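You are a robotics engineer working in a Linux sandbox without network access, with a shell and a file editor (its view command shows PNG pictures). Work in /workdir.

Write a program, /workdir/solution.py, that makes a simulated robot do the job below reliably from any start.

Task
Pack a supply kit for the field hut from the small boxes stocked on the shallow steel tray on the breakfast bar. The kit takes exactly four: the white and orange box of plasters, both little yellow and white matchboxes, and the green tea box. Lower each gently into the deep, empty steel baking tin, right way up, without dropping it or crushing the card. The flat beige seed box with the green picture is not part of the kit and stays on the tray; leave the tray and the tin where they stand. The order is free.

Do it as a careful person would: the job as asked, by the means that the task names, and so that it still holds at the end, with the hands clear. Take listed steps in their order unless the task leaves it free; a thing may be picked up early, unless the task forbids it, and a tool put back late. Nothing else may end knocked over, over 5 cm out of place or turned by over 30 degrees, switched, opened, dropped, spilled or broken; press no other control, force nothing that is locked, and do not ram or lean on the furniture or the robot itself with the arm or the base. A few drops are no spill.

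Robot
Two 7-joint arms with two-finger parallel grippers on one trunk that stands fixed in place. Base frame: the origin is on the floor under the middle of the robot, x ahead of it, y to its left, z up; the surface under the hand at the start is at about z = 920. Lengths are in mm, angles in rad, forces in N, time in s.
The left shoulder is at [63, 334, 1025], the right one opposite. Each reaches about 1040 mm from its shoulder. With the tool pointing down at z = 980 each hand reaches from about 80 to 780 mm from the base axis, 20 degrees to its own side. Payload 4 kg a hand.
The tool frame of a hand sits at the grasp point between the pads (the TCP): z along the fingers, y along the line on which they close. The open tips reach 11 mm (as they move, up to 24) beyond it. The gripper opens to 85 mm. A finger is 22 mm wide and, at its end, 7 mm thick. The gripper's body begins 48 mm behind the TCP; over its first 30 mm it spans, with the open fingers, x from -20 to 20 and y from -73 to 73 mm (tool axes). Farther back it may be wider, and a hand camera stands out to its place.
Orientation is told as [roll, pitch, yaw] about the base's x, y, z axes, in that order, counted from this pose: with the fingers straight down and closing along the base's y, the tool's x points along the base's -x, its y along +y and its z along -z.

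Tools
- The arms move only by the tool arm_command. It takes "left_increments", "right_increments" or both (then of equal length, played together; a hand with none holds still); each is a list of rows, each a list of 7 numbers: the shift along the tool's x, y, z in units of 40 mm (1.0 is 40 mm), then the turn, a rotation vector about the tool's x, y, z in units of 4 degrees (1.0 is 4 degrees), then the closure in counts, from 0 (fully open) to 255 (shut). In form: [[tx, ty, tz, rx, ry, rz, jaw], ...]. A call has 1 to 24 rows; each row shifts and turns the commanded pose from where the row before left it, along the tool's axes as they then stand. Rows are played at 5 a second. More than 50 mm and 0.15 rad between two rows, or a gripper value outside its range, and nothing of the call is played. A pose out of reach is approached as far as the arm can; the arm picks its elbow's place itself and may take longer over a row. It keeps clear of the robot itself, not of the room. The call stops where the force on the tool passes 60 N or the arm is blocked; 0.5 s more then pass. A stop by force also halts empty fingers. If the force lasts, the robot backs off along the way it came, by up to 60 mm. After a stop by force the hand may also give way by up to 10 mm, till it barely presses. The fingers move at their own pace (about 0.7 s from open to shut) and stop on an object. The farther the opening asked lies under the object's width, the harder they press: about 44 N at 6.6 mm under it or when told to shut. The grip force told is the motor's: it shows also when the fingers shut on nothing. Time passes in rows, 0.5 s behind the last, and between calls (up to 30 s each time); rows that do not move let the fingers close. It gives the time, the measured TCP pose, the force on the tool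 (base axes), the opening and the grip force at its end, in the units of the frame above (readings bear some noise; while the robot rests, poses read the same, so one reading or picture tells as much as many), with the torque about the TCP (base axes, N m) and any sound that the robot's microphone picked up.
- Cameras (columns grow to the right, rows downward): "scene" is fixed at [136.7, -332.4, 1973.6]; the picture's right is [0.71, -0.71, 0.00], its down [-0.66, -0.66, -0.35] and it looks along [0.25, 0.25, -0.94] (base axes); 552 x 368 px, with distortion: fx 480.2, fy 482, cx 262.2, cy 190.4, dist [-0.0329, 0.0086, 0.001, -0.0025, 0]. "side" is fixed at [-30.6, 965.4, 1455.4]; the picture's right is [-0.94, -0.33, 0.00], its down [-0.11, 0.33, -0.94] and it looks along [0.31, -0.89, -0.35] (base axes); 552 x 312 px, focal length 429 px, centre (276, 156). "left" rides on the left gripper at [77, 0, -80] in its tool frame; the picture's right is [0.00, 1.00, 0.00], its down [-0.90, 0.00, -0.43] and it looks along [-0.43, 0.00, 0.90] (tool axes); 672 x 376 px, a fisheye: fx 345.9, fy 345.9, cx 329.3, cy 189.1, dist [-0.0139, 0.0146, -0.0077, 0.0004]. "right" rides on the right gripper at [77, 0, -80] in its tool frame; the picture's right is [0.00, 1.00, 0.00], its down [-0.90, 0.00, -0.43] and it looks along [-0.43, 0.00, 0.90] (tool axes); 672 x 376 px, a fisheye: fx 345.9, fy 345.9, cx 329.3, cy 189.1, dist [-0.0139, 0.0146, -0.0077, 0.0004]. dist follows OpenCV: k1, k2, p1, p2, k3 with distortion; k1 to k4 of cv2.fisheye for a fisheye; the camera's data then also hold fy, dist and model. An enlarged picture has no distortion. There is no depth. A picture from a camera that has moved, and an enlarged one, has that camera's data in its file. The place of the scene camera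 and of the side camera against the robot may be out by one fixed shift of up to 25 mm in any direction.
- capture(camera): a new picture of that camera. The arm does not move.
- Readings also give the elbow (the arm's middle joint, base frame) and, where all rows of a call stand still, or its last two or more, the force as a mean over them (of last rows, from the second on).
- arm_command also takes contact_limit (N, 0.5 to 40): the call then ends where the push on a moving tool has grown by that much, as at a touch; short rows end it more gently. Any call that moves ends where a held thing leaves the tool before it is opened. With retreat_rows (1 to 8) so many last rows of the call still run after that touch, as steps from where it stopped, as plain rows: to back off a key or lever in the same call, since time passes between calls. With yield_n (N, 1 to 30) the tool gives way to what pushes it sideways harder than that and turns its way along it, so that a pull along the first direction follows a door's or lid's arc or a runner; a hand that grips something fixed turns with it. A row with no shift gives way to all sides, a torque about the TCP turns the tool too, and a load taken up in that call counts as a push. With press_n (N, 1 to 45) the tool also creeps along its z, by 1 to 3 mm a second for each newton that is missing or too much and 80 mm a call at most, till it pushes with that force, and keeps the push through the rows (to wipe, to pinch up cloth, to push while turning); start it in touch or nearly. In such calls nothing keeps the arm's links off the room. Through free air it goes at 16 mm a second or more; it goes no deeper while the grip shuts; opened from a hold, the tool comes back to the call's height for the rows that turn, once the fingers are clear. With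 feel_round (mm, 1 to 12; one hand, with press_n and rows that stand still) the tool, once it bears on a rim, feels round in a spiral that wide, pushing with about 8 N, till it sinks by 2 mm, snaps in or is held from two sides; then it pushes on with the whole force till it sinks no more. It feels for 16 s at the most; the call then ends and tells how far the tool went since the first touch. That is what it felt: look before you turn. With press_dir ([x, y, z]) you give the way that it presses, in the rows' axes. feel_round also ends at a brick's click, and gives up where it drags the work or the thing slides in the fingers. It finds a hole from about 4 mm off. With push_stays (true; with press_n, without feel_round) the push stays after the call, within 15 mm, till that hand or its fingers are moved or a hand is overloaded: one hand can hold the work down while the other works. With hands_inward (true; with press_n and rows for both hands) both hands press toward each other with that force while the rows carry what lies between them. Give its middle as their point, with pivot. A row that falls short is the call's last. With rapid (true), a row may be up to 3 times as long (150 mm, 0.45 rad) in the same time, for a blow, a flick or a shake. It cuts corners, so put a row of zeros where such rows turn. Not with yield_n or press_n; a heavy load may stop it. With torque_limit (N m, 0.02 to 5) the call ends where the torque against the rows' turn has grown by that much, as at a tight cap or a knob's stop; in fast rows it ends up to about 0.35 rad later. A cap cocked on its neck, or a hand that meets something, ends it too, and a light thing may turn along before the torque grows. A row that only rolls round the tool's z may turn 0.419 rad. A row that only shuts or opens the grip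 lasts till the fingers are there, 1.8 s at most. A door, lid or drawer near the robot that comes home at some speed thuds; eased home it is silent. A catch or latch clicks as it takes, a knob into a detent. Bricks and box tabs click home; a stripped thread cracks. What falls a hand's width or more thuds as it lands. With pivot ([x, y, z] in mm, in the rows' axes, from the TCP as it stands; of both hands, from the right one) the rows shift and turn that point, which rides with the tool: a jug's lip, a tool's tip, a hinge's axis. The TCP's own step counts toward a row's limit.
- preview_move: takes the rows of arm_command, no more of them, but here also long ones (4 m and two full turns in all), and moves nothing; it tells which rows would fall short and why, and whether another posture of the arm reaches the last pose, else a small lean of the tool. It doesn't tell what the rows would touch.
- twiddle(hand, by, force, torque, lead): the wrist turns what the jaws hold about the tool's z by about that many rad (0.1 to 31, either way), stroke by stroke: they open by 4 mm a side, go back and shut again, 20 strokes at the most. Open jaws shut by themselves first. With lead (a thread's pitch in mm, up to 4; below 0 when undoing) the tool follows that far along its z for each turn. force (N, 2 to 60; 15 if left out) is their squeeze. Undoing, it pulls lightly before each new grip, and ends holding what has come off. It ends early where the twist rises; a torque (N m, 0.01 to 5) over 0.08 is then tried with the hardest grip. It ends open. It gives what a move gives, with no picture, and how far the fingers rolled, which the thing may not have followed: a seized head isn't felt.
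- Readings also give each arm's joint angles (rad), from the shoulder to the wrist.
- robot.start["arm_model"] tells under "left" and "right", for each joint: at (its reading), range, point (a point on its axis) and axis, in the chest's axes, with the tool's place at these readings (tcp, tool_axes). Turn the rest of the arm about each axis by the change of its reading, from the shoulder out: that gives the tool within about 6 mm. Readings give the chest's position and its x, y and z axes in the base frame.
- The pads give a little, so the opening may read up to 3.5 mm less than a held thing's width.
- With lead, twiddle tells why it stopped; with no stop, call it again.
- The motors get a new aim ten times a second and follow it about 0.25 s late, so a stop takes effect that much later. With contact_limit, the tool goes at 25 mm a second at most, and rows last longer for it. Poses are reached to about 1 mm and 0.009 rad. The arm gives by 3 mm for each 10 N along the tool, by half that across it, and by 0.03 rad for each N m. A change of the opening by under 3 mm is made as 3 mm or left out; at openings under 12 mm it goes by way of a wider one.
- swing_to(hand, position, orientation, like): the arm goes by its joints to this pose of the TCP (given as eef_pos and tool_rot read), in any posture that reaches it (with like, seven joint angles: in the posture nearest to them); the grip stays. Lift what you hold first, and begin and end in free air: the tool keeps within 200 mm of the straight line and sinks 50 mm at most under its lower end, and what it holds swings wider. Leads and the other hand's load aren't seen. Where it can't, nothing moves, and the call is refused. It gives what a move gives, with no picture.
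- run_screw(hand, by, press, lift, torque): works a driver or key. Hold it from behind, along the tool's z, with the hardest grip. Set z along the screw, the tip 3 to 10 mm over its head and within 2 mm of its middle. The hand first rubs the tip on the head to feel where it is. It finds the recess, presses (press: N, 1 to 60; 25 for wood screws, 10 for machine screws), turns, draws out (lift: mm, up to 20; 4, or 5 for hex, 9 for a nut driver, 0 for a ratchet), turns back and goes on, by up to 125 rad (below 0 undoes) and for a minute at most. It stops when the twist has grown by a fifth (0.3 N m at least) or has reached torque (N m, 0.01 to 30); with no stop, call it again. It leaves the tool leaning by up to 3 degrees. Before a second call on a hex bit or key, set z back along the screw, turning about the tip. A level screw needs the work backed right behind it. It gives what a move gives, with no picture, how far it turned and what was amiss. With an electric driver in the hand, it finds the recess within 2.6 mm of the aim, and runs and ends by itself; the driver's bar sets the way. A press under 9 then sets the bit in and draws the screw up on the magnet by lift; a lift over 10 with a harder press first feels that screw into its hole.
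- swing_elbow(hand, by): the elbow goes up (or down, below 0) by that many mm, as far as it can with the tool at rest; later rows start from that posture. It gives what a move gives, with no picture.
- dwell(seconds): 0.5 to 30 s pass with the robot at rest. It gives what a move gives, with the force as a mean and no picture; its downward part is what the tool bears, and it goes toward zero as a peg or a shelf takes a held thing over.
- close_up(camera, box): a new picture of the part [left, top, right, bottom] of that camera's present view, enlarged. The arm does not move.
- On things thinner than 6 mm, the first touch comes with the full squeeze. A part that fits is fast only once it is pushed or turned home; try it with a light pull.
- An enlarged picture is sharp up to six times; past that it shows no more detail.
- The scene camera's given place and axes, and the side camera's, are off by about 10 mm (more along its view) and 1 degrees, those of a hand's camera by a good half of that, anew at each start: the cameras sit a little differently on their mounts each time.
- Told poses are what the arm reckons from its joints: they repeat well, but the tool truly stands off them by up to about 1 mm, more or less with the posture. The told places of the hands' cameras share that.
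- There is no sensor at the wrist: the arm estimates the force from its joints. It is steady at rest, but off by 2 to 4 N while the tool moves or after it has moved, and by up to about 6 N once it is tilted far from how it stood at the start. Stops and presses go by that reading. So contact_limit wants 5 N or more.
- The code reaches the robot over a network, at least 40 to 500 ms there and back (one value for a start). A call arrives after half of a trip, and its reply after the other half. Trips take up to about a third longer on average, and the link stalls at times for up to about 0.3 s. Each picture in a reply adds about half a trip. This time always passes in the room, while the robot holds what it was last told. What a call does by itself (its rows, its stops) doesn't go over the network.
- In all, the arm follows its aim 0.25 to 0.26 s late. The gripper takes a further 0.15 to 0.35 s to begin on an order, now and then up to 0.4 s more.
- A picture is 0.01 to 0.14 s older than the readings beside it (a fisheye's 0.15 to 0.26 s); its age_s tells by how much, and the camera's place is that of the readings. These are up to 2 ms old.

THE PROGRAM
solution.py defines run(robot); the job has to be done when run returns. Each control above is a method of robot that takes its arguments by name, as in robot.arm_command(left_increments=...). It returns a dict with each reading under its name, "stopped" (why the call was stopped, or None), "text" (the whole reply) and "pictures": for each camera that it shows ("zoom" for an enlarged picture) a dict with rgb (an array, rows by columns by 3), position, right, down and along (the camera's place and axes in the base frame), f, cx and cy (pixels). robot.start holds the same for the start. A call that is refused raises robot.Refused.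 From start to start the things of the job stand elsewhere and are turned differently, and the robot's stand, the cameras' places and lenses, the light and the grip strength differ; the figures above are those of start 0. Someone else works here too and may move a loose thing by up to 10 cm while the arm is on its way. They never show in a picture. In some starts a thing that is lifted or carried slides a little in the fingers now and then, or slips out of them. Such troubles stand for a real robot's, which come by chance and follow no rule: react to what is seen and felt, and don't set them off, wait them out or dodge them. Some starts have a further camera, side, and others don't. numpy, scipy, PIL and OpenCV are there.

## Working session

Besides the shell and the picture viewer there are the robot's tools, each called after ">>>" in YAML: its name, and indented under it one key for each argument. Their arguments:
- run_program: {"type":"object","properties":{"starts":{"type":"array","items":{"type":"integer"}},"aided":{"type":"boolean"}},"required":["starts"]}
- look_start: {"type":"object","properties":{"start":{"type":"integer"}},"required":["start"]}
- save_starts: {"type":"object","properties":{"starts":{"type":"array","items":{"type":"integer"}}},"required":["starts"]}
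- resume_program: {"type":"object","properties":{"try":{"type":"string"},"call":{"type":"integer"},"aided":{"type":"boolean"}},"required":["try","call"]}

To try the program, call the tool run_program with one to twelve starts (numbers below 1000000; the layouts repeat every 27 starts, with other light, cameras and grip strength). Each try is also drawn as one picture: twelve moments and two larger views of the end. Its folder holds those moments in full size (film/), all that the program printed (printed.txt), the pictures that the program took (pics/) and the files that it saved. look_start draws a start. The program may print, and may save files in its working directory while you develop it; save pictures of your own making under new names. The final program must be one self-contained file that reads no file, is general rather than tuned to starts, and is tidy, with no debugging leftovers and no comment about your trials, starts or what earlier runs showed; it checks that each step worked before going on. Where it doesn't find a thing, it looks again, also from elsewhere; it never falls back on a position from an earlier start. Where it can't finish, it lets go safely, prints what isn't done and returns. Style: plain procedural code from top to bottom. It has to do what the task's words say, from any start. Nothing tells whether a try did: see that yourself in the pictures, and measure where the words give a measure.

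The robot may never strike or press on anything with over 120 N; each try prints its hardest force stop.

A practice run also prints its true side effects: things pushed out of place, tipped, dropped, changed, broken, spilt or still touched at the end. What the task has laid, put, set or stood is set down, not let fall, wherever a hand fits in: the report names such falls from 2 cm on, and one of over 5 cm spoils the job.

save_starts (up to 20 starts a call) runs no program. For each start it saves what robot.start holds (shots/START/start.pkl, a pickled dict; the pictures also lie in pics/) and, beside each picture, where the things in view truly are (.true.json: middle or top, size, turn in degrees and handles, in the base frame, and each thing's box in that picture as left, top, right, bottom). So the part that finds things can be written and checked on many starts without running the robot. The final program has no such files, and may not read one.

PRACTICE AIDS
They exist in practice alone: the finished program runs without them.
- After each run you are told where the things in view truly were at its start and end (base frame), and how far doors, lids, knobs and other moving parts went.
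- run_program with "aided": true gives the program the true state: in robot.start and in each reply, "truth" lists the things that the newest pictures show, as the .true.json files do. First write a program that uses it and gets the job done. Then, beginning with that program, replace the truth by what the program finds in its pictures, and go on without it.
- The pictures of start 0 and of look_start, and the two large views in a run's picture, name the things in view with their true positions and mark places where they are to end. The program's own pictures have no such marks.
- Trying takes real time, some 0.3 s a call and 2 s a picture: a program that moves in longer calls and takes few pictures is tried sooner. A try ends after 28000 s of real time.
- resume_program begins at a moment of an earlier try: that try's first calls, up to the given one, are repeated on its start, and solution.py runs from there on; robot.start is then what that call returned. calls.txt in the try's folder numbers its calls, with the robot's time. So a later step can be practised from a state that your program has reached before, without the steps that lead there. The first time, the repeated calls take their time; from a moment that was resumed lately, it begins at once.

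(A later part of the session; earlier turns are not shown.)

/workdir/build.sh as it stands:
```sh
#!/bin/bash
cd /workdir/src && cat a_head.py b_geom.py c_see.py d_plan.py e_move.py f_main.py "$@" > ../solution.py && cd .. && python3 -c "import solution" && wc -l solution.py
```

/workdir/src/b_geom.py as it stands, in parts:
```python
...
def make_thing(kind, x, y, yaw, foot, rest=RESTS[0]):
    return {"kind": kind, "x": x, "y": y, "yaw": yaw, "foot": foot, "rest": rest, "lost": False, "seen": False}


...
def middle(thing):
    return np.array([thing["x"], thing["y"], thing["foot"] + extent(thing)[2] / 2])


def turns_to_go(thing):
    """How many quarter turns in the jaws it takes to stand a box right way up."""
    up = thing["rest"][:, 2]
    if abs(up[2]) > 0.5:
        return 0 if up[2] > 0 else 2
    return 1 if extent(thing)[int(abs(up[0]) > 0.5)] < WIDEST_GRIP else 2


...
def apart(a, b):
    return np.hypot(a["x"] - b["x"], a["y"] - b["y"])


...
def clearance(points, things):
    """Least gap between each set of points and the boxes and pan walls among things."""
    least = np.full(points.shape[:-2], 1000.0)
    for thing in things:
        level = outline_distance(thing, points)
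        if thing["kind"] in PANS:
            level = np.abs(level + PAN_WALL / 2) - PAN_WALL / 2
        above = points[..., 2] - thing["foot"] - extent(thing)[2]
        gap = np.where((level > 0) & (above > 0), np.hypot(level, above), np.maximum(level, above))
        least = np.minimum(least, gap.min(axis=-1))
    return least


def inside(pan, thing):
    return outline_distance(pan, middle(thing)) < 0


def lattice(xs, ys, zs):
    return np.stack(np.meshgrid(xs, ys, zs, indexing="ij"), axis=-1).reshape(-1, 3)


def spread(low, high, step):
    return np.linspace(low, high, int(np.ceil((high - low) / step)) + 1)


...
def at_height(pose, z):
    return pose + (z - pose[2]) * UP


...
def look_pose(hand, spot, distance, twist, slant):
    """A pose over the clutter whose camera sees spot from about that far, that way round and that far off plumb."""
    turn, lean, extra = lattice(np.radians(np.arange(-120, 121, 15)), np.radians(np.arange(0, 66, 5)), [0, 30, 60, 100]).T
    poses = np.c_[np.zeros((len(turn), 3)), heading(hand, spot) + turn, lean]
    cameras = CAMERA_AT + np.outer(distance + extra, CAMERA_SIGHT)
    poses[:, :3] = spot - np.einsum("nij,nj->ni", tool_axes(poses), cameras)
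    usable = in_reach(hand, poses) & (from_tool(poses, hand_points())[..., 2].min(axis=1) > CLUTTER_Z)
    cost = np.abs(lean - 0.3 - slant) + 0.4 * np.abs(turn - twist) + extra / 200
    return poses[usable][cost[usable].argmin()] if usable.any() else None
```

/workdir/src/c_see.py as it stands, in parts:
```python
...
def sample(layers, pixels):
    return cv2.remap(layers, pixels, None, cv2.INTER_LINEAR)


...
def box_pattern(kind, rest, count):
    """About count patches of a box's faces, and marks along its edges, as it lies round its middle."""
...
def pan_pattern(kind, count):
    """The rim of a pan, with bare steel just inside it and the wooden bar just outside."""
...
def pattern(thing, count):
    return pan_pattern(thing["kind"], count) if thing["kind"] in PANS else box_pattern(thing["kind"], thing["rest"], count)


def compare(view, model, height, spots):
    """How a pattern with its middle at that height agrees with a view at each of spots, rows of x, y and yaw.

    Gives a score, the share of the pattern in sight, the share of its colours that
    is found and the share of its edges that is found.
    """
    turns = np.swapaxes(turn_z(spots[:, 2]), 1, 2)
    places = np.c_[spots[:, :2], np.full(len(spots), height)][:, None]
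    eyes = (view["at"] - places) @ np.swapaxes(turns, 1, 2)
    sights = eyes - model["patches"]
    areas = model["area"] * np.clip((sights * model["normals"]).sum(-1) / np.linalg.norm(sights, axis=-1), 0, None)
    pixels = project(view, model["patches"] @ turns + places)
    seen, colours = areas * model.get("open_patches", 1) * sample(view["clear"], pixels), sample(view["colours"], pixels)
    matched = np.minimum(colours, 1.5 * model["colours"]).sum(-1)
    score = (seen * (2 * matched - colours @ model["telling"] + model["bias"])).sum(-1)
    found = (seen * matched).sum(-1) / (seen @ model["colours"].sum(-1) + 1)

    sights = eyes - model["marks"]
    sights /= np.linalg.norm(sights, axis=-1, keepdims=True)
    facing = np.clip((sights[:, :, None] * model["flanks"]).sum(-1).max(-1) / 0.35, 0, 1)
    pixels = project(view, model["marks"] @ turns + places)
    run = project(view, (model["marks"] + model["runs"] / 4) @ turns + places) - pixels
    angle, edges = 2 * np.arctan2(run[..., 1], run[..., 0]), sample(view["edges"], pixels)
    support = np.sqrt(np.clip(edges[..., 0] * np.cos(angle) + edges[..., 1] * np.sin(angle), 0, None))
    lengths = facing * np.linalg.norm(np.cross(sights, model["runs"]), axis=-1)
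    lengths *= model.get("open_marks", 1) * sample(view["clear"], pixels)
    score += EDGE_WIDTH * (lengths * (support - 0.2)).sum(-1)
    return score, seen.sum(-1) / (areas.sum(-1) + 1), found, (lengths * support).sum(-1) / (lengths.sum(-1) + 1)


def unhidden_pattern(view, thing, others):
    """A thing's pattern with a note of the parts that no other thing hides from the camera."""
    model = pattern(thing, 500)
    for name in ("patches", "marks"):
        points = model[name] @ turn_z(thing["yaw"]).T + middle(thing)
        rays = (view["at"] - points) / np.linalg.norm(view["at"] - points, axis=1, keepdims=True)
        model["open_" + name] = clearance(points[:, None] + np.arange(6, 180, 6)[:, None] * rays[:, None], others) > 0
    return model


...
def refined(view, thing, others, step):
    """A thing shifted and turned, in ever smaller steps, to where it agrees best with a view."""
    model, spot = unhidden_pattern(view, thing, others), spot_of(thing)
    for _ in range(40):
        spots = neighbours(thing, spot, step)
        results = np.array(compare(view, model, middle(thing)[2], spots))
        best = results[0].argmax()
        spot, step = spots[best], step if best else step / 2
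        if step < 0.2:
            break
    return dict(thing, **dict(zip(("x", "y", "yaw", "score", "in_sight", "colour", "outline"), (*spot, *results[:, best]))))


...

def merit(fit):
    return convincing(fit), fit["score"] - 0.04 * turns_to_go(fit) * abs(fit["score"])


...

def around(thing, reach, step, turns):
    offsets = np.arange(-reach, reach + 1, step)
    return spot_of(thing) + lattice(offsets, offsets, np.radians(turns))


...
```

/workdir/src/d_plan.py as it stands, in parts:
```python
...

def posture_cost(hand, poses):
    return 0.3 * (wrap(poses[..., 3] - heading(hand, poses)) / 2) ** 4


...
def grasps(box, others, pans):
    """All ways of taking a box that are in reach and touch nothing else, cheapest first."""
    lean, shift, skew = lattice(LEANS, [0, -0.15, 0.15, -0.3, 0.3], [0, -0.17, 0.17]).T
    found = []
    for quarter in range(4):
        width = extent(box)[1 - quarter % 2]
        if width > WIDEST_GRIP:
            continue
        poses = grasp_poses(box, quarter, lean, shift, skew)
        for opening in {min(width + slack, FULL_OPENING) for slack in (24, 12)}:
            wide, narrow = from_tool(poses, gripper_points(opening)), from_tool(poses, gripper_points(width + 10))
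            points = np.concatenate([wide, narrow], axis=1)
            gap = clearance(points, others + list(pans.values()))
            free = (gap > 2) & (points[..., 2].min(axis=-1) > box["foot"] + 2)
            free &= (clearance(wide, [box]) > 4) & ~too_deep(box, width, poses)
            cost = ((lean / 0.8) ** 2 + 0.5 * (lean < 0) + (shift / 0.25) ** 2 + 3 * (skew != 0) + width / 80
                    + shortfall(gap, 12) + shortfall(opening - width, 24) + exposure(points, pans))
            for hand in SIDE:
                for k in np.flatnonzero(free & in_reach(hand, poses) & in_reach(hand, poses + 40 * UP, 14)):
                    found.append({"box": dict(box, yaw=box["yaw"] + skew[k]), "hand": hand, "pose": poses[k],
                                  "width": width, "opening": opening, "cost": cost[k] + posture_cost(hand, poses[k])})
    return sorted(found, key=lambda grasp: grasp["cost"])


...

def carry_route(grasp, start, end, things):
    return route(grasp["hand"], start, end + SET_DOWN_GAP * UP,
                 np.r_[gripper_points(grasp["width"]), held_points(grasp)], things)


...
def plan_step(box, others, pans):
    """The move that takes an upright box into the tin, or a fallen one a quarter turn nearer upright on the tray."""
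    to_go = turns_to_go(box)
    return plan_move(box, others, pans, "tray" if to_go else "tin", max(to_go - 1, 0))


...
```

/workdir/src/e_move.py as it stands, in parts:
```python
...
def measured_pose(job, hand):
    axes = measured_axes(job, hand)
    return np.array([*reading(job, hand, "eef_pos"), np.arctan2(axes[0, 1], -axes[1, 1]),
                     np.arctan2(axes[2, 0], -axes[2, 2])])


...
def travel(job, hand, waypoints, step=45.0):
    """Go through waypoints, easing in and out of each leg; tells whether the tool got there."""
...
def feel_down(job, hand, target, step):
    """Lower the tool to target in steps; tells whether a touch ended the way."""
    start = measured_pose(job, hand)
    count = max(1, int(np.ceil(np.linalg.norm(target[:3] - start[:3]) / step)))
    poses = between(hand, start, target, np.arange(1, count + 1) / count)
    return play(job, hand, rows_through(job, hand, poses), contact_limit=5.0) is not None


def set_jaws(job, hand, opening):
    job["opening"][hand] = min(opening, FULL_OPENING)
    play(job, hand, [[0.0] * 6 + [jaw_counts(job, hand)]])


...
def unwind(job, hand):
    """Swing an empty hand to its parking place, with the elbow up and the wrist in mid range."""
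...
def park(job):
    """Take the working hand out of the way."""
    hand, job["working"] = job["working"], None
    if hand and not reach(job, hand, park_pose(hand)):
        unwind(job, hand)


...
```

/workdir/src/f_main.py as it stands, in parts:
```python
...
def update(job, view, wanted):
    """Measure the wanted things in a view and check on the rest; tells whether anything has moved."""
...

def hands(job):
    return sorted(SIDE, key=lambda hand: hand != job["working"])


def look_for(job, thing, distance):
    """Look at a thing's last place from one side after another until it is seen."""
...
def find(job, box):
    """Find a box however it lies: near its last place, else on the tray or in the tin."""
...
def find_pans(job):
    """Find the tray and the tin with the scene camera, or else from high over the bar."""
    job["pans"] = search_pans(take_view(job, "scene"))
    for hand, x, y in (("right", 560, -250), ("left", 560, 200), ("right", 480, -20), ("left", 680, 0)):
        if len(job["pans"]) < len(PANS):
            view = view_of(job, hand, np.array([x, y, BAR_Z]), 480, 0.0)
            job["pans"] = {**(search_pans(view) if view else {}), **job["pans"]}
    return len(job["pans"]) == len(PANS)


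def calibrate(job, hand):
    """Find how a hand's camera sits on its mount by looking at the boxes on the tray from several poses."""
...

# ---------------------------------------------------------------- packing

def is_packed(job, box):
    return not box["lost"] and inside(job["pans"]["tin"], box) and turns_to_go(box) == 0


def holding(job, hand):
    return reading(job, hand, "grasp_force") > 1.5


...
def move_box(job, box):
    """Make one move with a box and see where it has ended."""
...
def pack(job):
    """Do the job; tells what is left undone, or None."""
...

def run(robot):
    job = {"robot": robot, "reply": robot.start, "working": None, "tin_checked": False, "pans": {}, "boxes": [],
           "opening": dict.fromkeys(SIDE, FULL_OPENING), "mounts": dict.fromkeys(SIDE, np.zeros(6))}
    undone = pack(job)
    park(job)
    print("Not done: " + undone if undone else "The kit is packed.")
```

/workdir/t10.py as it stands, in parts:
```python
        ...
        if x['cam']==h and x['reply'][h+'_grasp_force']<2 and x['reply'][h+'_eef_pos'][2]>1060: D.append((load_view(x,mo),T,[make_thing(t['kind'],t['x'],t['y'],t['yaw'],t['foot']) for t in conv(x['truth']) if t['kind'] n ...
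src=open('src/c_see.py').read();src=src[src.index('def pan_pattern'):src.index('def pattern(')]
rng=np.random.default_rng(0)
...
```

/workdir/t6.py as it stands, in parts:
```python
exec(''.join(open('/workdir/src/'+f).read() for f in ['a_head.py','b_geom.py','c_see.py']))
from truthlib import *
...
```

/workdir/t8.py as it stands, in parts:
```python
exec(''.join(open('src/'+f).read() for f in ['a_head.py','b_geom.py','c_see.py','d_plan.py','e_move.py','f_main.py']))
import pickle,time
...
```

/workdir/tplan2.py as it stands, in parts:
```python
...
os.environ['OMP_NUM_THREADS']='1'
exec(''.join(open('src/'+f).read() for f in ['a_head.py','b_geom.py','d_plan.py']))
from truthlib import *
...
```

```bash
cd /workdir && cp -r src src_before_tidy && cat > src/a_head.py <<'E'
"""Pack the plasters, the tea and both matchboxes from the tray into the baking tin.

The pans and boxes are found by fitting their shapes and prints to pictures. Each box is
looked at again on the way to it, taken lightly, carried over the tin and lowered till it
touches, and then looked at once more.

Lengths are in mm, angles in rad, forces in N, places in the base frame.
A tool pose is [x, y, z, yaw, lean]: yaw is the heading of the hand camera's side of the
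tool, and lean tips the fingers toward that side, so the jaws always close level.
A thing is a dict: kind, x, y, yaw, foot (the height it rests on), rest (the quarter turns
that take it from right way up to the way it lies), lost (its place is not known) and seen
(the last picture showed it).
"""
import cv2
import numpy as np
from scipy.optimize import least_squares
from scipy.spatial.transform import Rotation

# The things.
BAR_Z = 920.0
PAN_FLOOR_Z = BAR_Z + 4.0
CLUTTER_Z = BAR_Z + 130.0
PAN_CORNER = 25.0
PAN_WALL = 12.0
SIZES = {"plasters": (72, 26, 105), "tea": (120, 60, 70), "matches": (53, 36, 16),
         "seed": (50, 75, 12), "tray": (340, 240, 20), "tin": (320, 220, 50)}
PANS = ("tray", "tin")
KIT = ("matches", "matches", "tea", "plasters")
RESTS = np.round(Rotation.from_rotvec(np.pi / 2 * np.array(
    [[0, 0, 0], [1, 0, 0], [-1, 0, 0], [0, 1, 0], [0, -1, 0], [2, 0, 0]])).as_matrix())

# Seeing. EVIDENCE holds the least shares of a thing in sight, of its colours and of its edges that confirm it.
HUE_WINDOWS = ((0, 12, 29, 33), (29, 33, 40, 44), (40, 44, 60, 72), (60, 72, 110, 130))
ORANGE, WOOD, YELLOW, GREEN = np.eye(4)
KEY_COLOURS = {"tea": GREEN, "plasters": ORANGE, "matches": YELLOW, "seed": GREEN}
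EVIDENCE = {"tea": (0.6, 0.75, 0.45), "plasters": (0.6, 0.3, 0.47), "matches": (0.6, 0.7, 0.48),
            "seed": (0.6, 0.6, 0.5), "tray": (0.2, 0.3, 0.4), "tin": (0.2, 0.3, 0.4)}
EDGE_WIDTH = 4.0
GOOD_SIGHT = 0.7
BOX_PLAY, PAN_PLAY = 8.0, 15.0
MOUNT_PLAY = np.array([7.0, 7.0, 9.0, 0.012, 0.012, 0.012])
TWISTS = (0.0, 1.5, -1.5)
SIDE_LOOKS = ((1.6, 0.5), (0.0, 0.5), (0.0, -0.3), (-1.6, 0.5))
CALIBRATION_LOOKS = ((0, 380, 0.0), (60, 300, 2.0), (-60, 200, 0.8), (60, 200, -0.8), (-60, 300, -2.0))
SURVEY_LOOKS = (("right", 560, -250), ("left", 560, 200), ("right", 480, -20), ("left", 680, 0))

# The robot.
SIDE = {"left": 1.0, "right": -1.0}
UPPER_ARM, FOREARM, WRIST_TO_TCP = 421.0, 314.0, 310.0
FULL_OPENING = 85.2
WIDEST_GRIP = 74.0
PAD_LENGTH = 42.0
CAMERA_AT = np.array([77.0, 0.0, -80.0])
CAMERA_SIGHT = np.array([-0.3, 0.0, 0.954])
PARK_JOINTS = [-0.96, 0.1, 0.0, 1.3, 0.0, 1.75, 0.96]

# Handling.
SQUEEZE = 4.0
RELEASE = 12.0
TOUCH = 5.0
HOVER = 45.0
TRAVEL_GAP = 22.0
SET_DOWN_GAP = 28.0
LEANS = np.radians([-15, 0, 15, 25, 35, 45, 55, 65, 75])
RELAY_COST = 4.5
MOST_TRIES = 10
UP = np.array([0.0, 0.0, 1.0, 0.0, 0.0])


E
python3 - <<'E'
def sub(path,a,b):
    path='/workdir/src/'+path
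    s=open(path).read(); assert s.count(a)==1,(path,a,s.count(a)); open(path,'w').write(s.replace(a,b))
sub('b_geom.py','''    """A pose over the clutter whose camera sees spot from about that far, that way round and that far off plumb."""
    turn, lean, extra = lattice(np.radians(np.arange(-120, 121, 15)), np.radians(np.arange(0, 66, 5)), [0, 30, 60, 100]).T
''','''    """A pose over the clutter whose camera sees spot from about that far, that way round and that aslant."""
    turns, leans = np.radians(np.arange(-120, 121, 15)), np.radians(np.arange(0, 66, 5))
    turn, lean, extra = lattice(turns, leans, [0, 30, 60, 100]).T
''')
sub('b_geom.py','''def lattice(xs, ys, zs):
''','''def lattice(xs, ys, zs):
    """All combinations of these values, as rows of three."""
''')
sub('b_geom.py','''def spread(low, high, step):
''','''def spread(low, high, step):
    """Evenly spaced values from low to high, at most step apart."""
''')
sub('c_see.py','''    return pan_pattern(thing["kind"], count) if thing["kind"] in PANS else box_pattern(thing["kind"], thing["rest"], count)
''','''    if thing["kind"] in PANS:
        return pan_pattern(thing["kind"], count)
    return box_pattern(thing["kind"], thing["rest"], count)
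''')
sub('c_see.py','''    seen, colours = areas * model.get("open_patches", 1) * sample(view["clear"], pixels), sample(view["colours"], pixels)
''','''    seen = areas * model.get("open_patches", 1) * sample(view["clear"], pixels)
    colours = sample(view["colours"], pixels)
''')
sub('c_see.py','''        model["open_" + name] = clearance(points[:, None] + np.arange(6, 180, 6)[:, None] * rays[:, None], others) > 0
''','''        sight_lines = points[:, None] + np.arange(6, 180, 6)[:, None] * rays[:, None]
        model["open_" + name] = clearance(sight_lines, others) > 0
''')
sub('c_see.py','''    return dict(thing, **dict(zip(("x", "y", "yaw", "score", "in_sight", "colour", "outline"), (*spot, *results[:, best]))))
''','''    score, in_sight, colour, outline = results[:, best]
    return dict(thing, x=spot[0], y=spot[1], yaw=spot[2], score=score, in_sight=in_sight, colour=colour,
                outline=outline)
''')
sub('c_see.py','''def merit(fit):
''','''def merit(fit):
    """Sort key of fits: convincing ones first, then by score, with a slight favour for upright boxes."""
''')
sub('c_see.py','''def around(thing, reach, step, turns):
''','''def around(thing, reach, step, turns):
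    """A grid of spots round a thing's own, each with these turns in degrees."""
''')
sub('d_plan.py','''                    found.append({"box": dict(box, yaw=box["yaw"] + skew[k]), "hand": hand, "pose": poses[k],
                                  "width": width, "opening": opening, "cost": cost[k] + posture_cost(hand, poses[k])})
''','''                    found.append({"box": dict(box, yaw=box["yaw"] + skew[k]), "hand": hand, "pose": poses[k],
                                  "width": width, "opening": opening,
                                  "cost": cost[k] + posture_cost(hand, poses[k])})
''')
sub('d_plan.py','''    """The move that takes an upright box into the tin, or a fallen one a quarter turn nearer upright on the tray."""''',
'''    """The move that takes an upright box into the tin, or turns a fallen one nearer upright on the tray."""''')
sub('d_plan.py','''def posture_cost(hand, poses):
''','''def posture_cost(hand, poses):
    """Cost of a wrist that is turned far from its middle."""
''')
sub('d_plan.py','''def carry_route(grasp, start, end, things):
''','''def carry_route(grasp, start, end, things):
    """Waypoints that take a held box to just over the pose end, or None."""
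''')
sub('e_move.py','contact_limit=5.0','contact_limit=TOUCH')
sub('f_main.py','''(("right", 560, -250), ("left", 560, 200), ("right", 480, -20), ("left", 680, 0))''','SURVEY_LOOKS')
sub('f_main.py','''def hands(job):
''','''def hands(job):
    """Both hands, the working one first."""
''')
sub('f_main.py','''def run(robot):
    job = {"robot": robot, "reply": robot.start, "working": None, "tin_checked": False, "pans": {}, "boxes": [],
           "opening": dict.fromkeys(SIDE, FULL_OPENING), "mounts": dict.fromkeys(SIDE, np.zeros(6))}
    undone = pack(job)
    park(job)
''','''def let_go(job):
    """Set down what the working hand may hold, right below it."""
    hand = job["working"]
    if hand and holding(job, hand):
        here = measured_pose(job, hand)
        feel_down(job, hand, at_height(here, BAR_Z), 3)
        set_jaws(job, hand, job["opening"][hand] + SQUEEZE + RELEASE)
        travel(job, hand, [at_height(here, CLUTTER_Z + HOVER)], 25)


def run(robot):
    job = {"robot": robot, "reply": robot.start, "working": None, "tin_checked": False, "pans": {}, "boxes": [],
           "opening": dict.fromkeys(SIDE, FULL_OPENING), "mounts": dict.fromkeys(SIDE, np.zeros(6))}
    try:
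        undone = pack(job)
    except robot.Refused as refusal:
        undone = f"the robot refused a call ({refusal}); not known to stand in the tin: {unpacked(job)}"
        let_go(job)
    park(job)
''')
E
sed -n '/^def all_in_place/,/^def let_go/p' src/f_main.py
```

```text
def all_in_place(job):
    """Look over the tin once more; tells whether the whole kit stands in it."""
    kit = [box for box in job["boxes"] if box["kind"] in KIT]
    look_for(job, job["pans"]["tin"], 340)
    for box in [box for box in kit if not box["seen"]]:
        if not look_for(job, box, 300):
            find(job, box)
    return all(is_packed(job, box) for box in kit)


def pack(job):
    """Do the job; tells what is left undone, or None."""
    for hand in SIDE:
        unwind(job, hand)
    if not find_pans(job):
        return "the tray and the tin were not both found, so nothing is packed"
    tray, tin = job["pans"]["tray"], job["pans"]["tin"]
    job["boxes"] = [dict(make_thing(kind, tray["x"], tray["y"], 0.0, PAN_FLOOR_Z), lost=True)
                    for kind in ("tea", "plasters", "matches", "matches", "seed")]
    for hand in SIDE:
        if not (calibrate(job, hand) or calibrate(job, hand)):
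            return f"the {hand} hand's camera did not make out the boxes on the tray, so nothing is packed"
    if not look_for(job, tin, 340):
        return "the hand cameras did not make out the tin, so nothing is packed"
    for box in job["boxes"]:
        box["tries"] = 0
        if box["lost"]:
            find(job, box)

    kit = [box for box in job["boxes"] if box["kind"] in KIT]
    for _ in range(MOST_TRIES * len(kit)):
        left = [box for box in kit if not is_packed(job, box)]
        if not left and all_in_place(job):
            return None
        left = [box for box in kit if not is_packed(job, box) and box["tries"] < MOST_TRIES]
        if not left:
            break
        box = min(left, key=lambda box: (box["lost"], box["tries"] // 4, KIT.index(box["kind"]), apart(box, tin)))
        box["tries"] += 4 if box["lost"] else 1
        if not box["lost"] or find(job, box):
            move_box(job, box)
    names = [box["kind"] for box in kit if not is_packed(job, box)]
    return "not standing in the tin: " + ", ".join(names) if names else None


def let_go(job):
```

```bash
cd /workdir && python3 - <<'E'
p='src/f_main.py'; s=open(p).read()
s=s[:s.index('def all_in_place')]
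old='''def is_packed(job, box):
    return not box["lost"] and inside(job["pans"]["tin"], box) and turns_to_go(box) == 0


'''
assert old in s
s=s.replace(old,'''def kit(job):
    return [box for box in job["boxes"] if box["kind"] in KIT]


def unpacked(job):
    """The boxes of the kit that are not known to stand right way up in the tin."""
    return [box for box in kit(job) if box["lost"] or turns_to_go(box) or not inside(job["pans"]["tin"], box)]


''')
old='''# ---------------------------------------------------------------- packing
'''
s=s.replace(old,'''def survey(job):
    """Find the pans and the boxes; tells what stands in the way of the job, or None."""
    for hand in SIDE:
        unwind(job, hand)
    if not find_pans(job):
        return "the tray and the tin were not both found"
    for box in job["boxes"]:
        box.update(x=job["pans"]["tray"]["x"], y=job["pans"]["tray"]["y"])
    for hand in SIDE:
        if not calibrate(job, hand):
            calibrate(job, hand)
    if not look_for(job, job["pans"]["tin"], 340):
        return "the hand cameras did not make out the tin"
    for box in job["boxes"]:
        if box["lost"]:
            find(job, box)
    return None


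'''+old)
s+='''def check_tin(job):
    """Look over the tin once more, and look for each box of the kit that this doesn't show."""
    look_for(job, job["pans"]["tin"], 340)
    for box in [box for box in kit(job) if not box["seen"]]:
        if not look_for(job, box, 300):
            find(job, box)


def pack(job):
    """Move the boxes, the lowest first, till the kit is seen in the tin; one that gives trouble waits its turn."""
    while True:
        if not unpacked(job):
            check_tin(job)
        left = [box for box in unpacked(job) if box["tries"] < MOST_TRIES]
        if not left:
            return
        box = min(left, key=lambda box: (box["lost"], box["tries"] // 4, KIT.index(box["kind"]),
                                         apart(box, job["pans"]["tin"])))
        box["tries"] += 4 if box["lost"] else 1
        if not box["lost"] or find(job, box):
            move_box(job, box)


def let_go(job):
    """Set down what the working hand may hold, right below it."""
    hand = job["working"]
    if hand and holding(job, hand):
        here = measured_pose(job, hand)
        feel_down(job, hand, at_height(here, BAR_Z), 3)
        set_jaws(job, hand, job["opening"][hand] + SQUEEZE + RELEASE)
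        travel(job, hand, [at_height(here, CLUTTER_Z + HOVER)], 25)


def run(robot):
    boxes = [dict(make_thing(kind, 0.0, 0.0, 0.0, PAN_FLOOR_Z), lost=True, tries=0)
             for kind in ("tea", "plasters", "matches", "matches", "seed")]
    job = {"robot": robot, "reply": robot.start, "working": None, "tin_checked": False, "pans": {}, "boxes": boxes,
           "opening": dict.fromkeys(SIDE, FULL_OPENING), "mounts": dict.fromkeys(SIDE, np.zeros(6))}
    try:
        trouble = survey(job)
        if trouble is None:
            pack(job)
    except robot.Refused as refusal:
        trouble = f"the robot refused a call: {refusal}"
        let_go(job)
    park(job)
    if trouble:
        print(f"Stopped because {trouble}.")
    names = [box["kind"] for box in unpacked(job)]
    print(f"Not packed: {', '.join(names)}." if names else "The kit is packed.")
'''
open(p,'w').write(s)
E
./build.sh z_dev.py; awk 'length>116{print FILENAME":"FNR": "length": "$0}' src/[a-f]_*.py
```

```text
1293 solution.py
```

>>> run_program:
  starts: [14,15,17,18,19,21,23,24,25,26,28,32]
  aided: true

```text
start 14: the program ran to its end; ended at 311 s after 112 calls; force stops 0; side effects: none; picture: runs/011_start14/film.png
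truly, at the start (base frame, mm): box of plasters middle [564.0, 230.0, 976.0], turned -90.0 degrees; baking tin middle [720.0, -350.0, 945.0], turned 9.0 degrees; matches box middle [464.0, 230.0, 932.0], turned -90.0 degrees; matches box middle [464.0, 130.0, 932.0], turned -90.0 degrees; mountain tea box middle [564.0, 50.0, 959.0], turned -90.0 degrees; okra seed box middle [464.0, 30.0, 930.0], turned -90.0 degrees; coffee tray middle [514.0, 130.0, 930.0], turned -90.0 degrees
truly, at the end (base frame, mm): box of plasters middle [812.0, -393.0, 976.0], turned -171.0 degrees; baking tin middle [720.0, -350.0, 945.0], turned 9.0 degrees; matches box middle [730.0, -337.0, 932.0], turned -171.0 degrees; matches box middle [800.0, -326.0, 932.0], turned -81.0 degrees; mountain tea box middle [650.0, -363.0, 959.0], turned 99.0 degrees; ballpoint pen middle [399.0, -682.0, 924.0], turned -130.0 degrees
truly, parts that move: front van wheels turns from 0 (shut) to 360 (open) degrees: -0 at the start, -0 to -0 on the way, -0 at the end; biscuit tin lid turns from 0 (shut) to 110 (open) degrees: -0 at the start, -0 to -0 on the way, -0 at the end; rear van wheels turns from 0 (shut) to 360 (open) degrees: -0 at the start, -0 to -0 on the way, -0 at the end
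The kit is packed.

start 15: the program ran to its end; ended at 283 s after 113 calls; force stops 0; side effects: none; picture: runs/011_start15/film.png
truly, at the start (base frame, mm): box of plasters middle [523.0, 230.0, 976.0], turned -90.0 degrees; baking tin middle [580.0, -266.0, 945.0], turned 81.0 degrees; matches box middle [423.0, 230.0, 932.0], turned -90.0 degrees; matches box middle [423.0, 130.0, 932.0], turned -90.0 degrees; mountain tea box middle [523.0, 50.0, 959.0], turned -90.0 degrees; coffee tray middle [473.0, 130.0, 930.0], turned -90.0 degrees; okra seed box middle [423.0, 30.0, 930.0], turned -90.0 degrees
truly, at the end (base frame, mm): box of plasters middle [623.0, -358.0, 976.0], turned -100.0 degrees; baking tin middle [580.0, -266.0, 945.0], turned 81.0 degrees; matches box middle [542.0, -296.0, 932.0], turned 170.0 degrees; matches box middle [552.0, -369.0, 932.0], turned -9.0 degrees; mountain tea box middle [587.0, -231.0, 959.0], turned 171.0 degrees; ballpoint pen middle [449.0, -682.0, 924.0], turned -130.0 degrees
truly, parts that move: front van wheels turns from 0 (shut) to 360 (open) degrees: -0 at the start, -0 to -0 on the way, -0 at the end; biscuit tin lid turns from 0 (shut) to 110 (open) degrees: -0 at the start, -0 to -0 on the way, -0 at the end; rear van wheels turns from 0 (shut) to 360 (open) degrees: -0 at the start, -0 to -0 on the way, -0 at the end
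The kit is packed.

start 17: the program ran to its end; ended at 298 s after 103 calls; force stops 0; side effects: none; picture: runs/011_start17/film.png
truly, at the start (base frame, mm): box of plasters middle [642.0, 176.0, 976.0], turned -90.0 degrees; baking tin middle [548.0, -269.0, 945.0], turned 165.0 degrees; matches box middle [542.0, 176.0, 932.0], turned -90.0 degrees; matches box middle [542.0, 76.0, 932.0], turned -90.0 degrees; mountain tea box middle [642.0, -4.0, 959.0], turned -90.0 degrees; okra seed box middle [542.0, -24.0, 930.0], turned -90.0 degrees; coffee tray middle [592.0, 76.0, 930.0], turned -90.0 degrees
truly, at the end (base frame, mm): box of plasters middle [644.0, -317.0, 976.0], turned -105.0 degrees; baking tin middle [548.0, -269.0, 945.0], turned 165.0 degrees; matches box middle [631.0, -231.0, 932.0], turned -105.0 degrees; matches box middle [603.0, -295.0, 932.0], turned -105.0 degrees; mountain tea box middle [540.0, -255.0, 959.0], turned -105.0 degrees; ballpoint pen middle [399.0, -632.0, 924.0], turned -130.0 degrees
truly, parts that move: biscuit tin lid turns from 0 (shut) to 110 (open) degrees: -0 at the start, -0 to -0 on the way, -0 at the end; front van wheels turns from 0 (shut) to 360 (open) degrees: -0 at the start, -0 to -0 on the way, -0 at the end; rear van wheels turns from 0 (shut) to 360 (open) degrees: -0 at the start, -0 to -0 on the way, -0 at the end
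The kit is packed.

start 18: the program ran to its end; ended at 525 s after 184 calls; force stops 0; side effects: none; picture: runs/011_start18/film.png
truly, at the start (base frame, mm): box of plasters middle [512.0, 180.0, 976.0], turned -90.0 degrees; baking tin middle [576.0, -325.0, 945.0], turned -120.0 degrees; matches box middle [412.0, 180.0, 932.0], turned -90.0 degrees; matches box middle [412.0, 80.0, 932.0], turned -90.0 degrees; mountain tea box middle [512.0, 0.0, 959.0], turned -90.0 degrees; okra seed box middle [412.0, -20.0, 930.0], turned -90.0 degrees; coffee tray middle [462.0, 80.0, 930.0], turned -90.0 degrees
truly, at the end (base frame, mm): box of plasters middle [479.0, -378.0, 976.0], turned -120.0 degrees; baking tin middle [576.0, -325.0, 945.0], turned -120.0 degrees; matches box middle [590.0, -417.0, 932.0], turned 149.0 degrees; matches box middle [519.0, -401.0, 932.0], turned -120.0 degrees; mountain tea box middle [587.0, -332.0, 959.0], turned 150.0 degrees; ballpoint pen middle [399.0, -732.0, 924.0], turned -130.0 degrees
truly, parts that move: biscuit tin lid turns from 0 (shut) to 110 (open) degrees: -0 at the start, -0 to -0 on the way, -0 at the end; front van wheels turns from 0 (shut) to 360 (open) degrees: -0 at the start, -0 to -0 on the way, -0 at the end; rear van wheels turns from 0 (shut) to 360 (open) degrees: -0 at the start, -0 to -0 on the way, -0 at the end
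The kit is packed.

start 19: the program ran to its end; ended at 327 s after 109 calls; force stops 0; side effects: none; picture: runs/011_start19/film.png
truly, at the start (base frame, mm): box of plasters middle [519.0, 180.0, 976.0], turned -90.0 degrees; baking tin middle [410.0, -329.0, 945.0], turned -97.0 degrees; matches box middle [419.0, 180.0, 932.0], turned -90.0 degrees; matches box middle [419.0, 80.0, 932.0], turned -90.0 degrees; mountain tea box middle [519.0, 0.0, 959.0], turned -90.0 degrees; okra seed box middle [419.0, -20.0, 930.0], turned -90.0 degrees; coffee tray middle [469.0, 80.0, 930.0], turned -90.0 degrees
truly, at the end (base frame, mm): box of plasters middle [355.0, -297.0, 976.0], turned -97.0 degrees; baking tin middle [410.0, -329.0, 945.0], turned -97.0 degrees; matches box middle [348.0, -381.0, 932.0], turned -97.0 degrees; matches box middle [409.0, -435.0, 932.0], turned -6.0 degrees; mountain tea box middle [432.0, -331.0, 959.0], turned -97.0 degrees; ballpoint pen middle [349.0, -732.0, 924.0], turned -130.0 degrees; biscuit tin lid middle [655.0, -685.0, 1021.0], turned to -0.0 degrees (shut 0.0, open 110.0)
truly, parts that move: biscuit tin lid turns from 0 (shut) to 110 (open) degrees: -0 at the start, -0 to -0 on the way, -0 at the end; front van wheels turns from 0 (shut) to 360 (open) degrees: -0 at the start, -0 to -0 on the way, -0 at the end; rear van wheels turns from 0 (shut) to 360 (open) degrees: -0 at the start, -0 to -0 on the way, -0 at the end
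The kit is packed.

start 21: the program ran to its end; ended at 270 s after 101 calls; force stops 0; side effects: none; picture: runs/011_start21/film.png
truly, at the start (base frame, mm): box of plasters middle [692.0, 99.0, 976.0], turned -90.0 degrees; baking tin middle [474.0, -354.0, 945.0], turned -92.0 degrees; matches box middle [592.0, 99.0, 932.0], turned -90.0 degrees; matches box middle [592.0, -1.0, 932.0], turned -90.0 degrees; mountain tea box middle [692.0, -81.0, 959.0], turned -90.0 degrees; okra seed box middle [592.0, -101.0, 930.0], turned -90.0 degrees
truly, at the end (base frame, mm): box of plasters middle [541.0, -415.0, 976.0], turned 88.0 degrees; baking tin middle [474.0, -354.0, 945.0], turned -92.0 degrees; matches box middle [427.0, -400.0, 932.0], turned 178.0 degrees; matches box middle [482.0, -460.0, 932.0], turned -2.0 degrees; mountain tea box middle [485.0, -330.0, 959.0], turned 179.0 degrees; ballpoint pen middle [449.0, -732.0, 924.0], turned -130.0 degrees
truly, parts that move: biscuit tin lid turns from 0 (shut) to 110 (open) degrees: -0 at the start, -0 to -0 on the way, -0 at the end; front van wheels turns from 0 (shut) to 360 (open) degrees: -0 at the start, -0 to -0 on the way, -0 at the end; rear van wheels turns from 0 (shut) to 360 (open) degrees: -0 at the start, -0 to -0 on the way, -0 at the end
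The kit is packed.

start 23: the program ran to its end; ended at 283 s after 107 calls; force stops 0; side effects: none; picture: runs/011_start23/film.png
truly, at the start (base frame, mm): box of plasters middle [500.0, 180.0, 976.0], turned -90.0 degrees; baking tin middle [512.0, -287.0, 945.0], turned 27.0 degrees; matches box middle [400.0, 180.0, 932.0], turned -90.0 degrees; matches box middle [400.0, 80.0, 932.0], turned -90.0 degrees; mountain tea box middle [500.0, 0.0, 959.0], turned -90.0 degrees; coffee tray middle [450.0, 80.0, 930.0], turned -90.0 degrees; okra seed box middle [400.0, -20.0, 930.0], turned -90.0 degrees
truly, at the end (base frame, mm): box of plasters middle [598.0, -219.0, 976.0], turned 117.0 degrees; baking tin middle [512.0, -287.0, 945.0], turned 27.0 degrees; matches box middle [602.0, -306.0, 932.0], turned 117.0 degrees; matches box middle [559.0, -249.0, 932.0], turned -63.0 degrees; mountain tea box middle [508.0, -302.0, 959.0], turned 117.0 degrees; ballpoint pen middle [399.0, -732.0, 924.0], turned -130.0 degrees
truly, parts that move: front van wheels turns from 0 (shut) to 360 (open) degrees: -0 at the start, -0 to -0 on the way, -0 at the end; biscuit tin lid turns from 0 (shut) to 110 (open) degrees: -0 at the start, -0 to -0 on the way, -0 at the end; rear van wheels turns from 0 (shut) to 360 (open) degrees: -0 at the start, -0 to -0 on the way, -0 at the end
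The kit is packed.

start 24: the program ran to its end; ended at 306 s after 109 calls; force stops 0; side effects: none; picture: runs/011_start24/film.png
truly, at the start (base frame, mm): box of plasters middle [616.0, 280.0, 976.0], turned -90.0 degrees; baking tin middle [689.0, -319.0, 945.0], turned 1.0 degrees; matches box middle [516.0, 280.0, 932.0], turned -90.0 degrees; matches box middle [516.0, 180.0, 932.0], turned -90.0 degrees; mountain tea box middle [616.0, 100.0, 959.0], turned -90.0 degrees; okra seed box middle [516.0, 80.0, 930.0], turned -90.0 degrees; coffee tray middle [566.0, 180.0, 930.0], turned -90.0 degrees
truly, at the end (base frame, mm): box of plasters middle [783.0, -261.0, 976.0], turned 167.0 degrees; baking tin middle [689.0, -319.0, 945.0], turned 1.0 degrees; matches box middle [702.0, -321.0, 932.0], turned -179.0 degrees; matches box middle [772.0, -318.0, 932.0], turned -89.0 degrees; mountain tea box middle [618.0, -333.0, 959.0], turned 91.0 degrees; ballpoint pen middle [449.0, -632.0, 924.0], turned -130.0 degrees
truly, parts that move: biscuit tin lid turns from 0 (shut) to 110 (open) degrees: -0 at the start, -0 to -0 on the way, -0 at the end; front van wheels turns from 0 (shut) to 360 (open) degrees: -0 at the start, -0 to -0 on the way, -0 at the end; rear van wheels turns from 0 (shut) to 360 (open) degrees: -0 at the start, -0 to -0 on the way, -0 at the end
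The kit is packed.

start 25: the program ran to its end; ended at 334 s after 119 calls; force stops 0; side effects: none; picture: runs/011_start25/film.png
truly, at the start (base frame, mm): box of plasters middle [642.0, 336.0, 976.0], turned -90.0 degrees; baking tin middle [676.0, -149.0, 945.0], turned -32.0 degrees; matches box middle [542.0, 336.0, 932.0], turned -90.0 degrees; matches box middle [542.0, 236.0, 932.0], turned -90.0 degrees; mountain tea box middle [642.0, 156.0, 959.0], turned -90.0 degrees; okra seed box middle [542.0, 136.0, 930.0], turned -90.0 degrees
truly, at the end (base frame, mm): box of plasters middle [773.0, -128.0, 976.0], turned 147.0 degrees; baking tin middle [676.0, -149.0, 945.0], turned -32.0 degrees; matches box middle [764.0, -206.0, 932.0], turned 148.0 degrees; matches box middle [712.0, -158.0, 932.0], turned -32.0 degrees; mountain tea box middle [642.0, -114.0, 959.0], turned -122.0 degrees; ballpoint pen middle [399.0, -632.0, 924.0], turned -130.0 degrees
truly, parts that move: front van wheels turns from 0 (shut) to 360 (open) degrees: -0 at the start, -0 to -0 on the way, -0 at the end; biscuit tin lid turns from 0 (shut) to 110 (open) degrees: -0 at the start, -0 to -0 on the way, -0 at the end; rear van wheels turns from 0 (shut) to 360 (open) degrees: -0 at the start, -0 to -0 on the way, -0 at the end
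The kit is packed.

start 26: the program ran to its end; ended at 291 s after 99 calls; force stops 0; side effects: none; picture: runs/011_start26/film.png
truly, at the start (base frame, mm): box of plasters middle [569.0, 230.0, 976.0], turned -90.0 degrees; baking tin middle [581.0, -283.0, 945.0], turned 122.0 degrees; matches box middle [469.0, 230.0, 932.0], turned -90.0 degrees; matches box middle [469.0, 130.0, 932.0], turned -90.0 degrees; mountain tea box middle [569.0, 50.0, 959.0], turned -90.0 degrees; okra seed box middle [469.0, 30.0, 930.0], turned -90.0 degrees; coffee tray middle [519.0, 130.0, 930.0], turned -90.0 degrees
truly, at the end (base frame, mm): box of plasters middle [578.0, -385.0, 976.0], turned 122.0 degrees; baking tin middle [581.0, -283.0, 945.0], turned 122.0 degrees; matches box middle [669.0, -314.0, 932.0], turned -148.0 degrees; matches box middle [613.0, -333.0, 932.0], turned -58.0 degrees; mountain tea box middle [579.0, -257.0, 959.0], turned -148.0 degrees; ballpoint pen middle [399.0, -682.0, 924.0], turned -130.0 degrees
truly, parts that move: biscuit tin lid turns from 0 (shut) to 110 (open) degrees: -0 at the start, -0 to -0 on the way, -0 at the end; front van wheels turns from 0 (shut) to 360 (open) degrees: -0 at the start, -0 to -0 on the way, -0 at the end; rear van wheels turns from 0 (shut) to 360 (open) degrees: -0 at the start, -0 to -0 on the way, -0 at the end
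The kit is packed.

start 28: the program ran to its end; ended at 312 s after 110 calls; force stops 0; side effects: none; picture: runs/011_start28/film.png
truly, at the start (base frame, mm): box of plasters middle [577.0, 280.0, 976.0], turned -90.0 degrees; baking tin middle [455.0, -288.0, 945.0], turned 1.0 degrees; matches box middle [477.0, 280.0, 932.0], turned -90.0 degrees; matches box middle [477.0, 180.0, 932.0], turned -90.0 degrees; mountain tea box middle [577.0, 100.0, 959.0], turned -90.0 degrees; okra seed box middle [477.0, 80.0, 930.0], turned -90.0 degrees; coffee tray middle [527.0, 180.0, 930.0], turned -90.0 degrees
truly, at the end (base frame, mm): box of plasters middle [429.0, -220.0, 976.0], turned 1.0 degrees; baking tin middle [455.0, -288.0, 945.0], turned 1.0 degrees; matches box middle [538.0, -310.0, 932.0], turned -179.0 degrees; matches box middle [513.0, -230.0, 932.0], turned 1.0 degrees; mountain tea box middle [432.0, -300.0, 959.0], turned -179.0 degrees; ballpoint pen middle [399.0, -632.0, 924.0], turned -130.0 degrees
truly, parts that move: biscuit tin lid turns from 0 (shut) to 110 (open) degrees: -0 at the start, -0 to -0 on the way, -0 at the end; front van wheels turns from 0 (shut) to 360 (open) degrees: -0 at the start, -0 to -0 on the way, -0 at the end; rear van wheels turns from 0 (shut) to 360 (open) degrees: -0 at the start, -0 to -0 on the way, -0 at the end
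The kit is packed.

start 32: the program ran to its end; ended at 270 s after 101 calls; force stops 0; side effects: none; picture: runs/011_start32/film.png
truly, at the start (base frame, mm): box of plasters middle [642.0, 180.0, 976.0], turned -90.0 degrees; baking tin middle [612.0, -287.0, 945.0], turned -4.0 degrees; matches box middle [542.0, 180.0, 932.0], turned -90.0 degrees; matches box middle [542.0, 80.0, 932.0], turned -90.0 degrees; mountain tea box middle [642.0, 0.0, 959.0], turned -90.0 degrees; okra seed box middle [542.0, -20.0, 930.0], turned -90.0 degrees; coffee tray middle [592.0, 80.0, 930.0], turned -90.0 degrees
truly, at the end (base frame, mm): box of plasters middle [715.0, -330.0, 976.0], turned -109.0 degrees; baking tin middle [612.0, -287.0, 945.0], turned -4.0 degrees; matches box middle [687.0, -234.0, 932.0], turned -94.0 degrees; matches box middle [671.0, -303.0, 932.0], turned -94.0 degrees; mountain tea box middle [602.0, -276.0, 959.0], turned -94.0 degrees; ballpoint pen middle [399.0, -632.0, 924.0], turned -130.0 degrees
truly, parts that move: biscuit tin lid turns from 0 (shut) to 110 (open) degrees: -0 at the start, -0 to -0 on the way, -0 at the end; front van wheels turns from 0 (shut) to 360 (open) degrees: -0 at the start, -0 to -0 on the way, -0 at the end; rear van wheels turns from 0 (shut) to 360 (open) degrees: -0 at the start, -0 to -0 on the way, -0 at the end
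The kit is packed.
```

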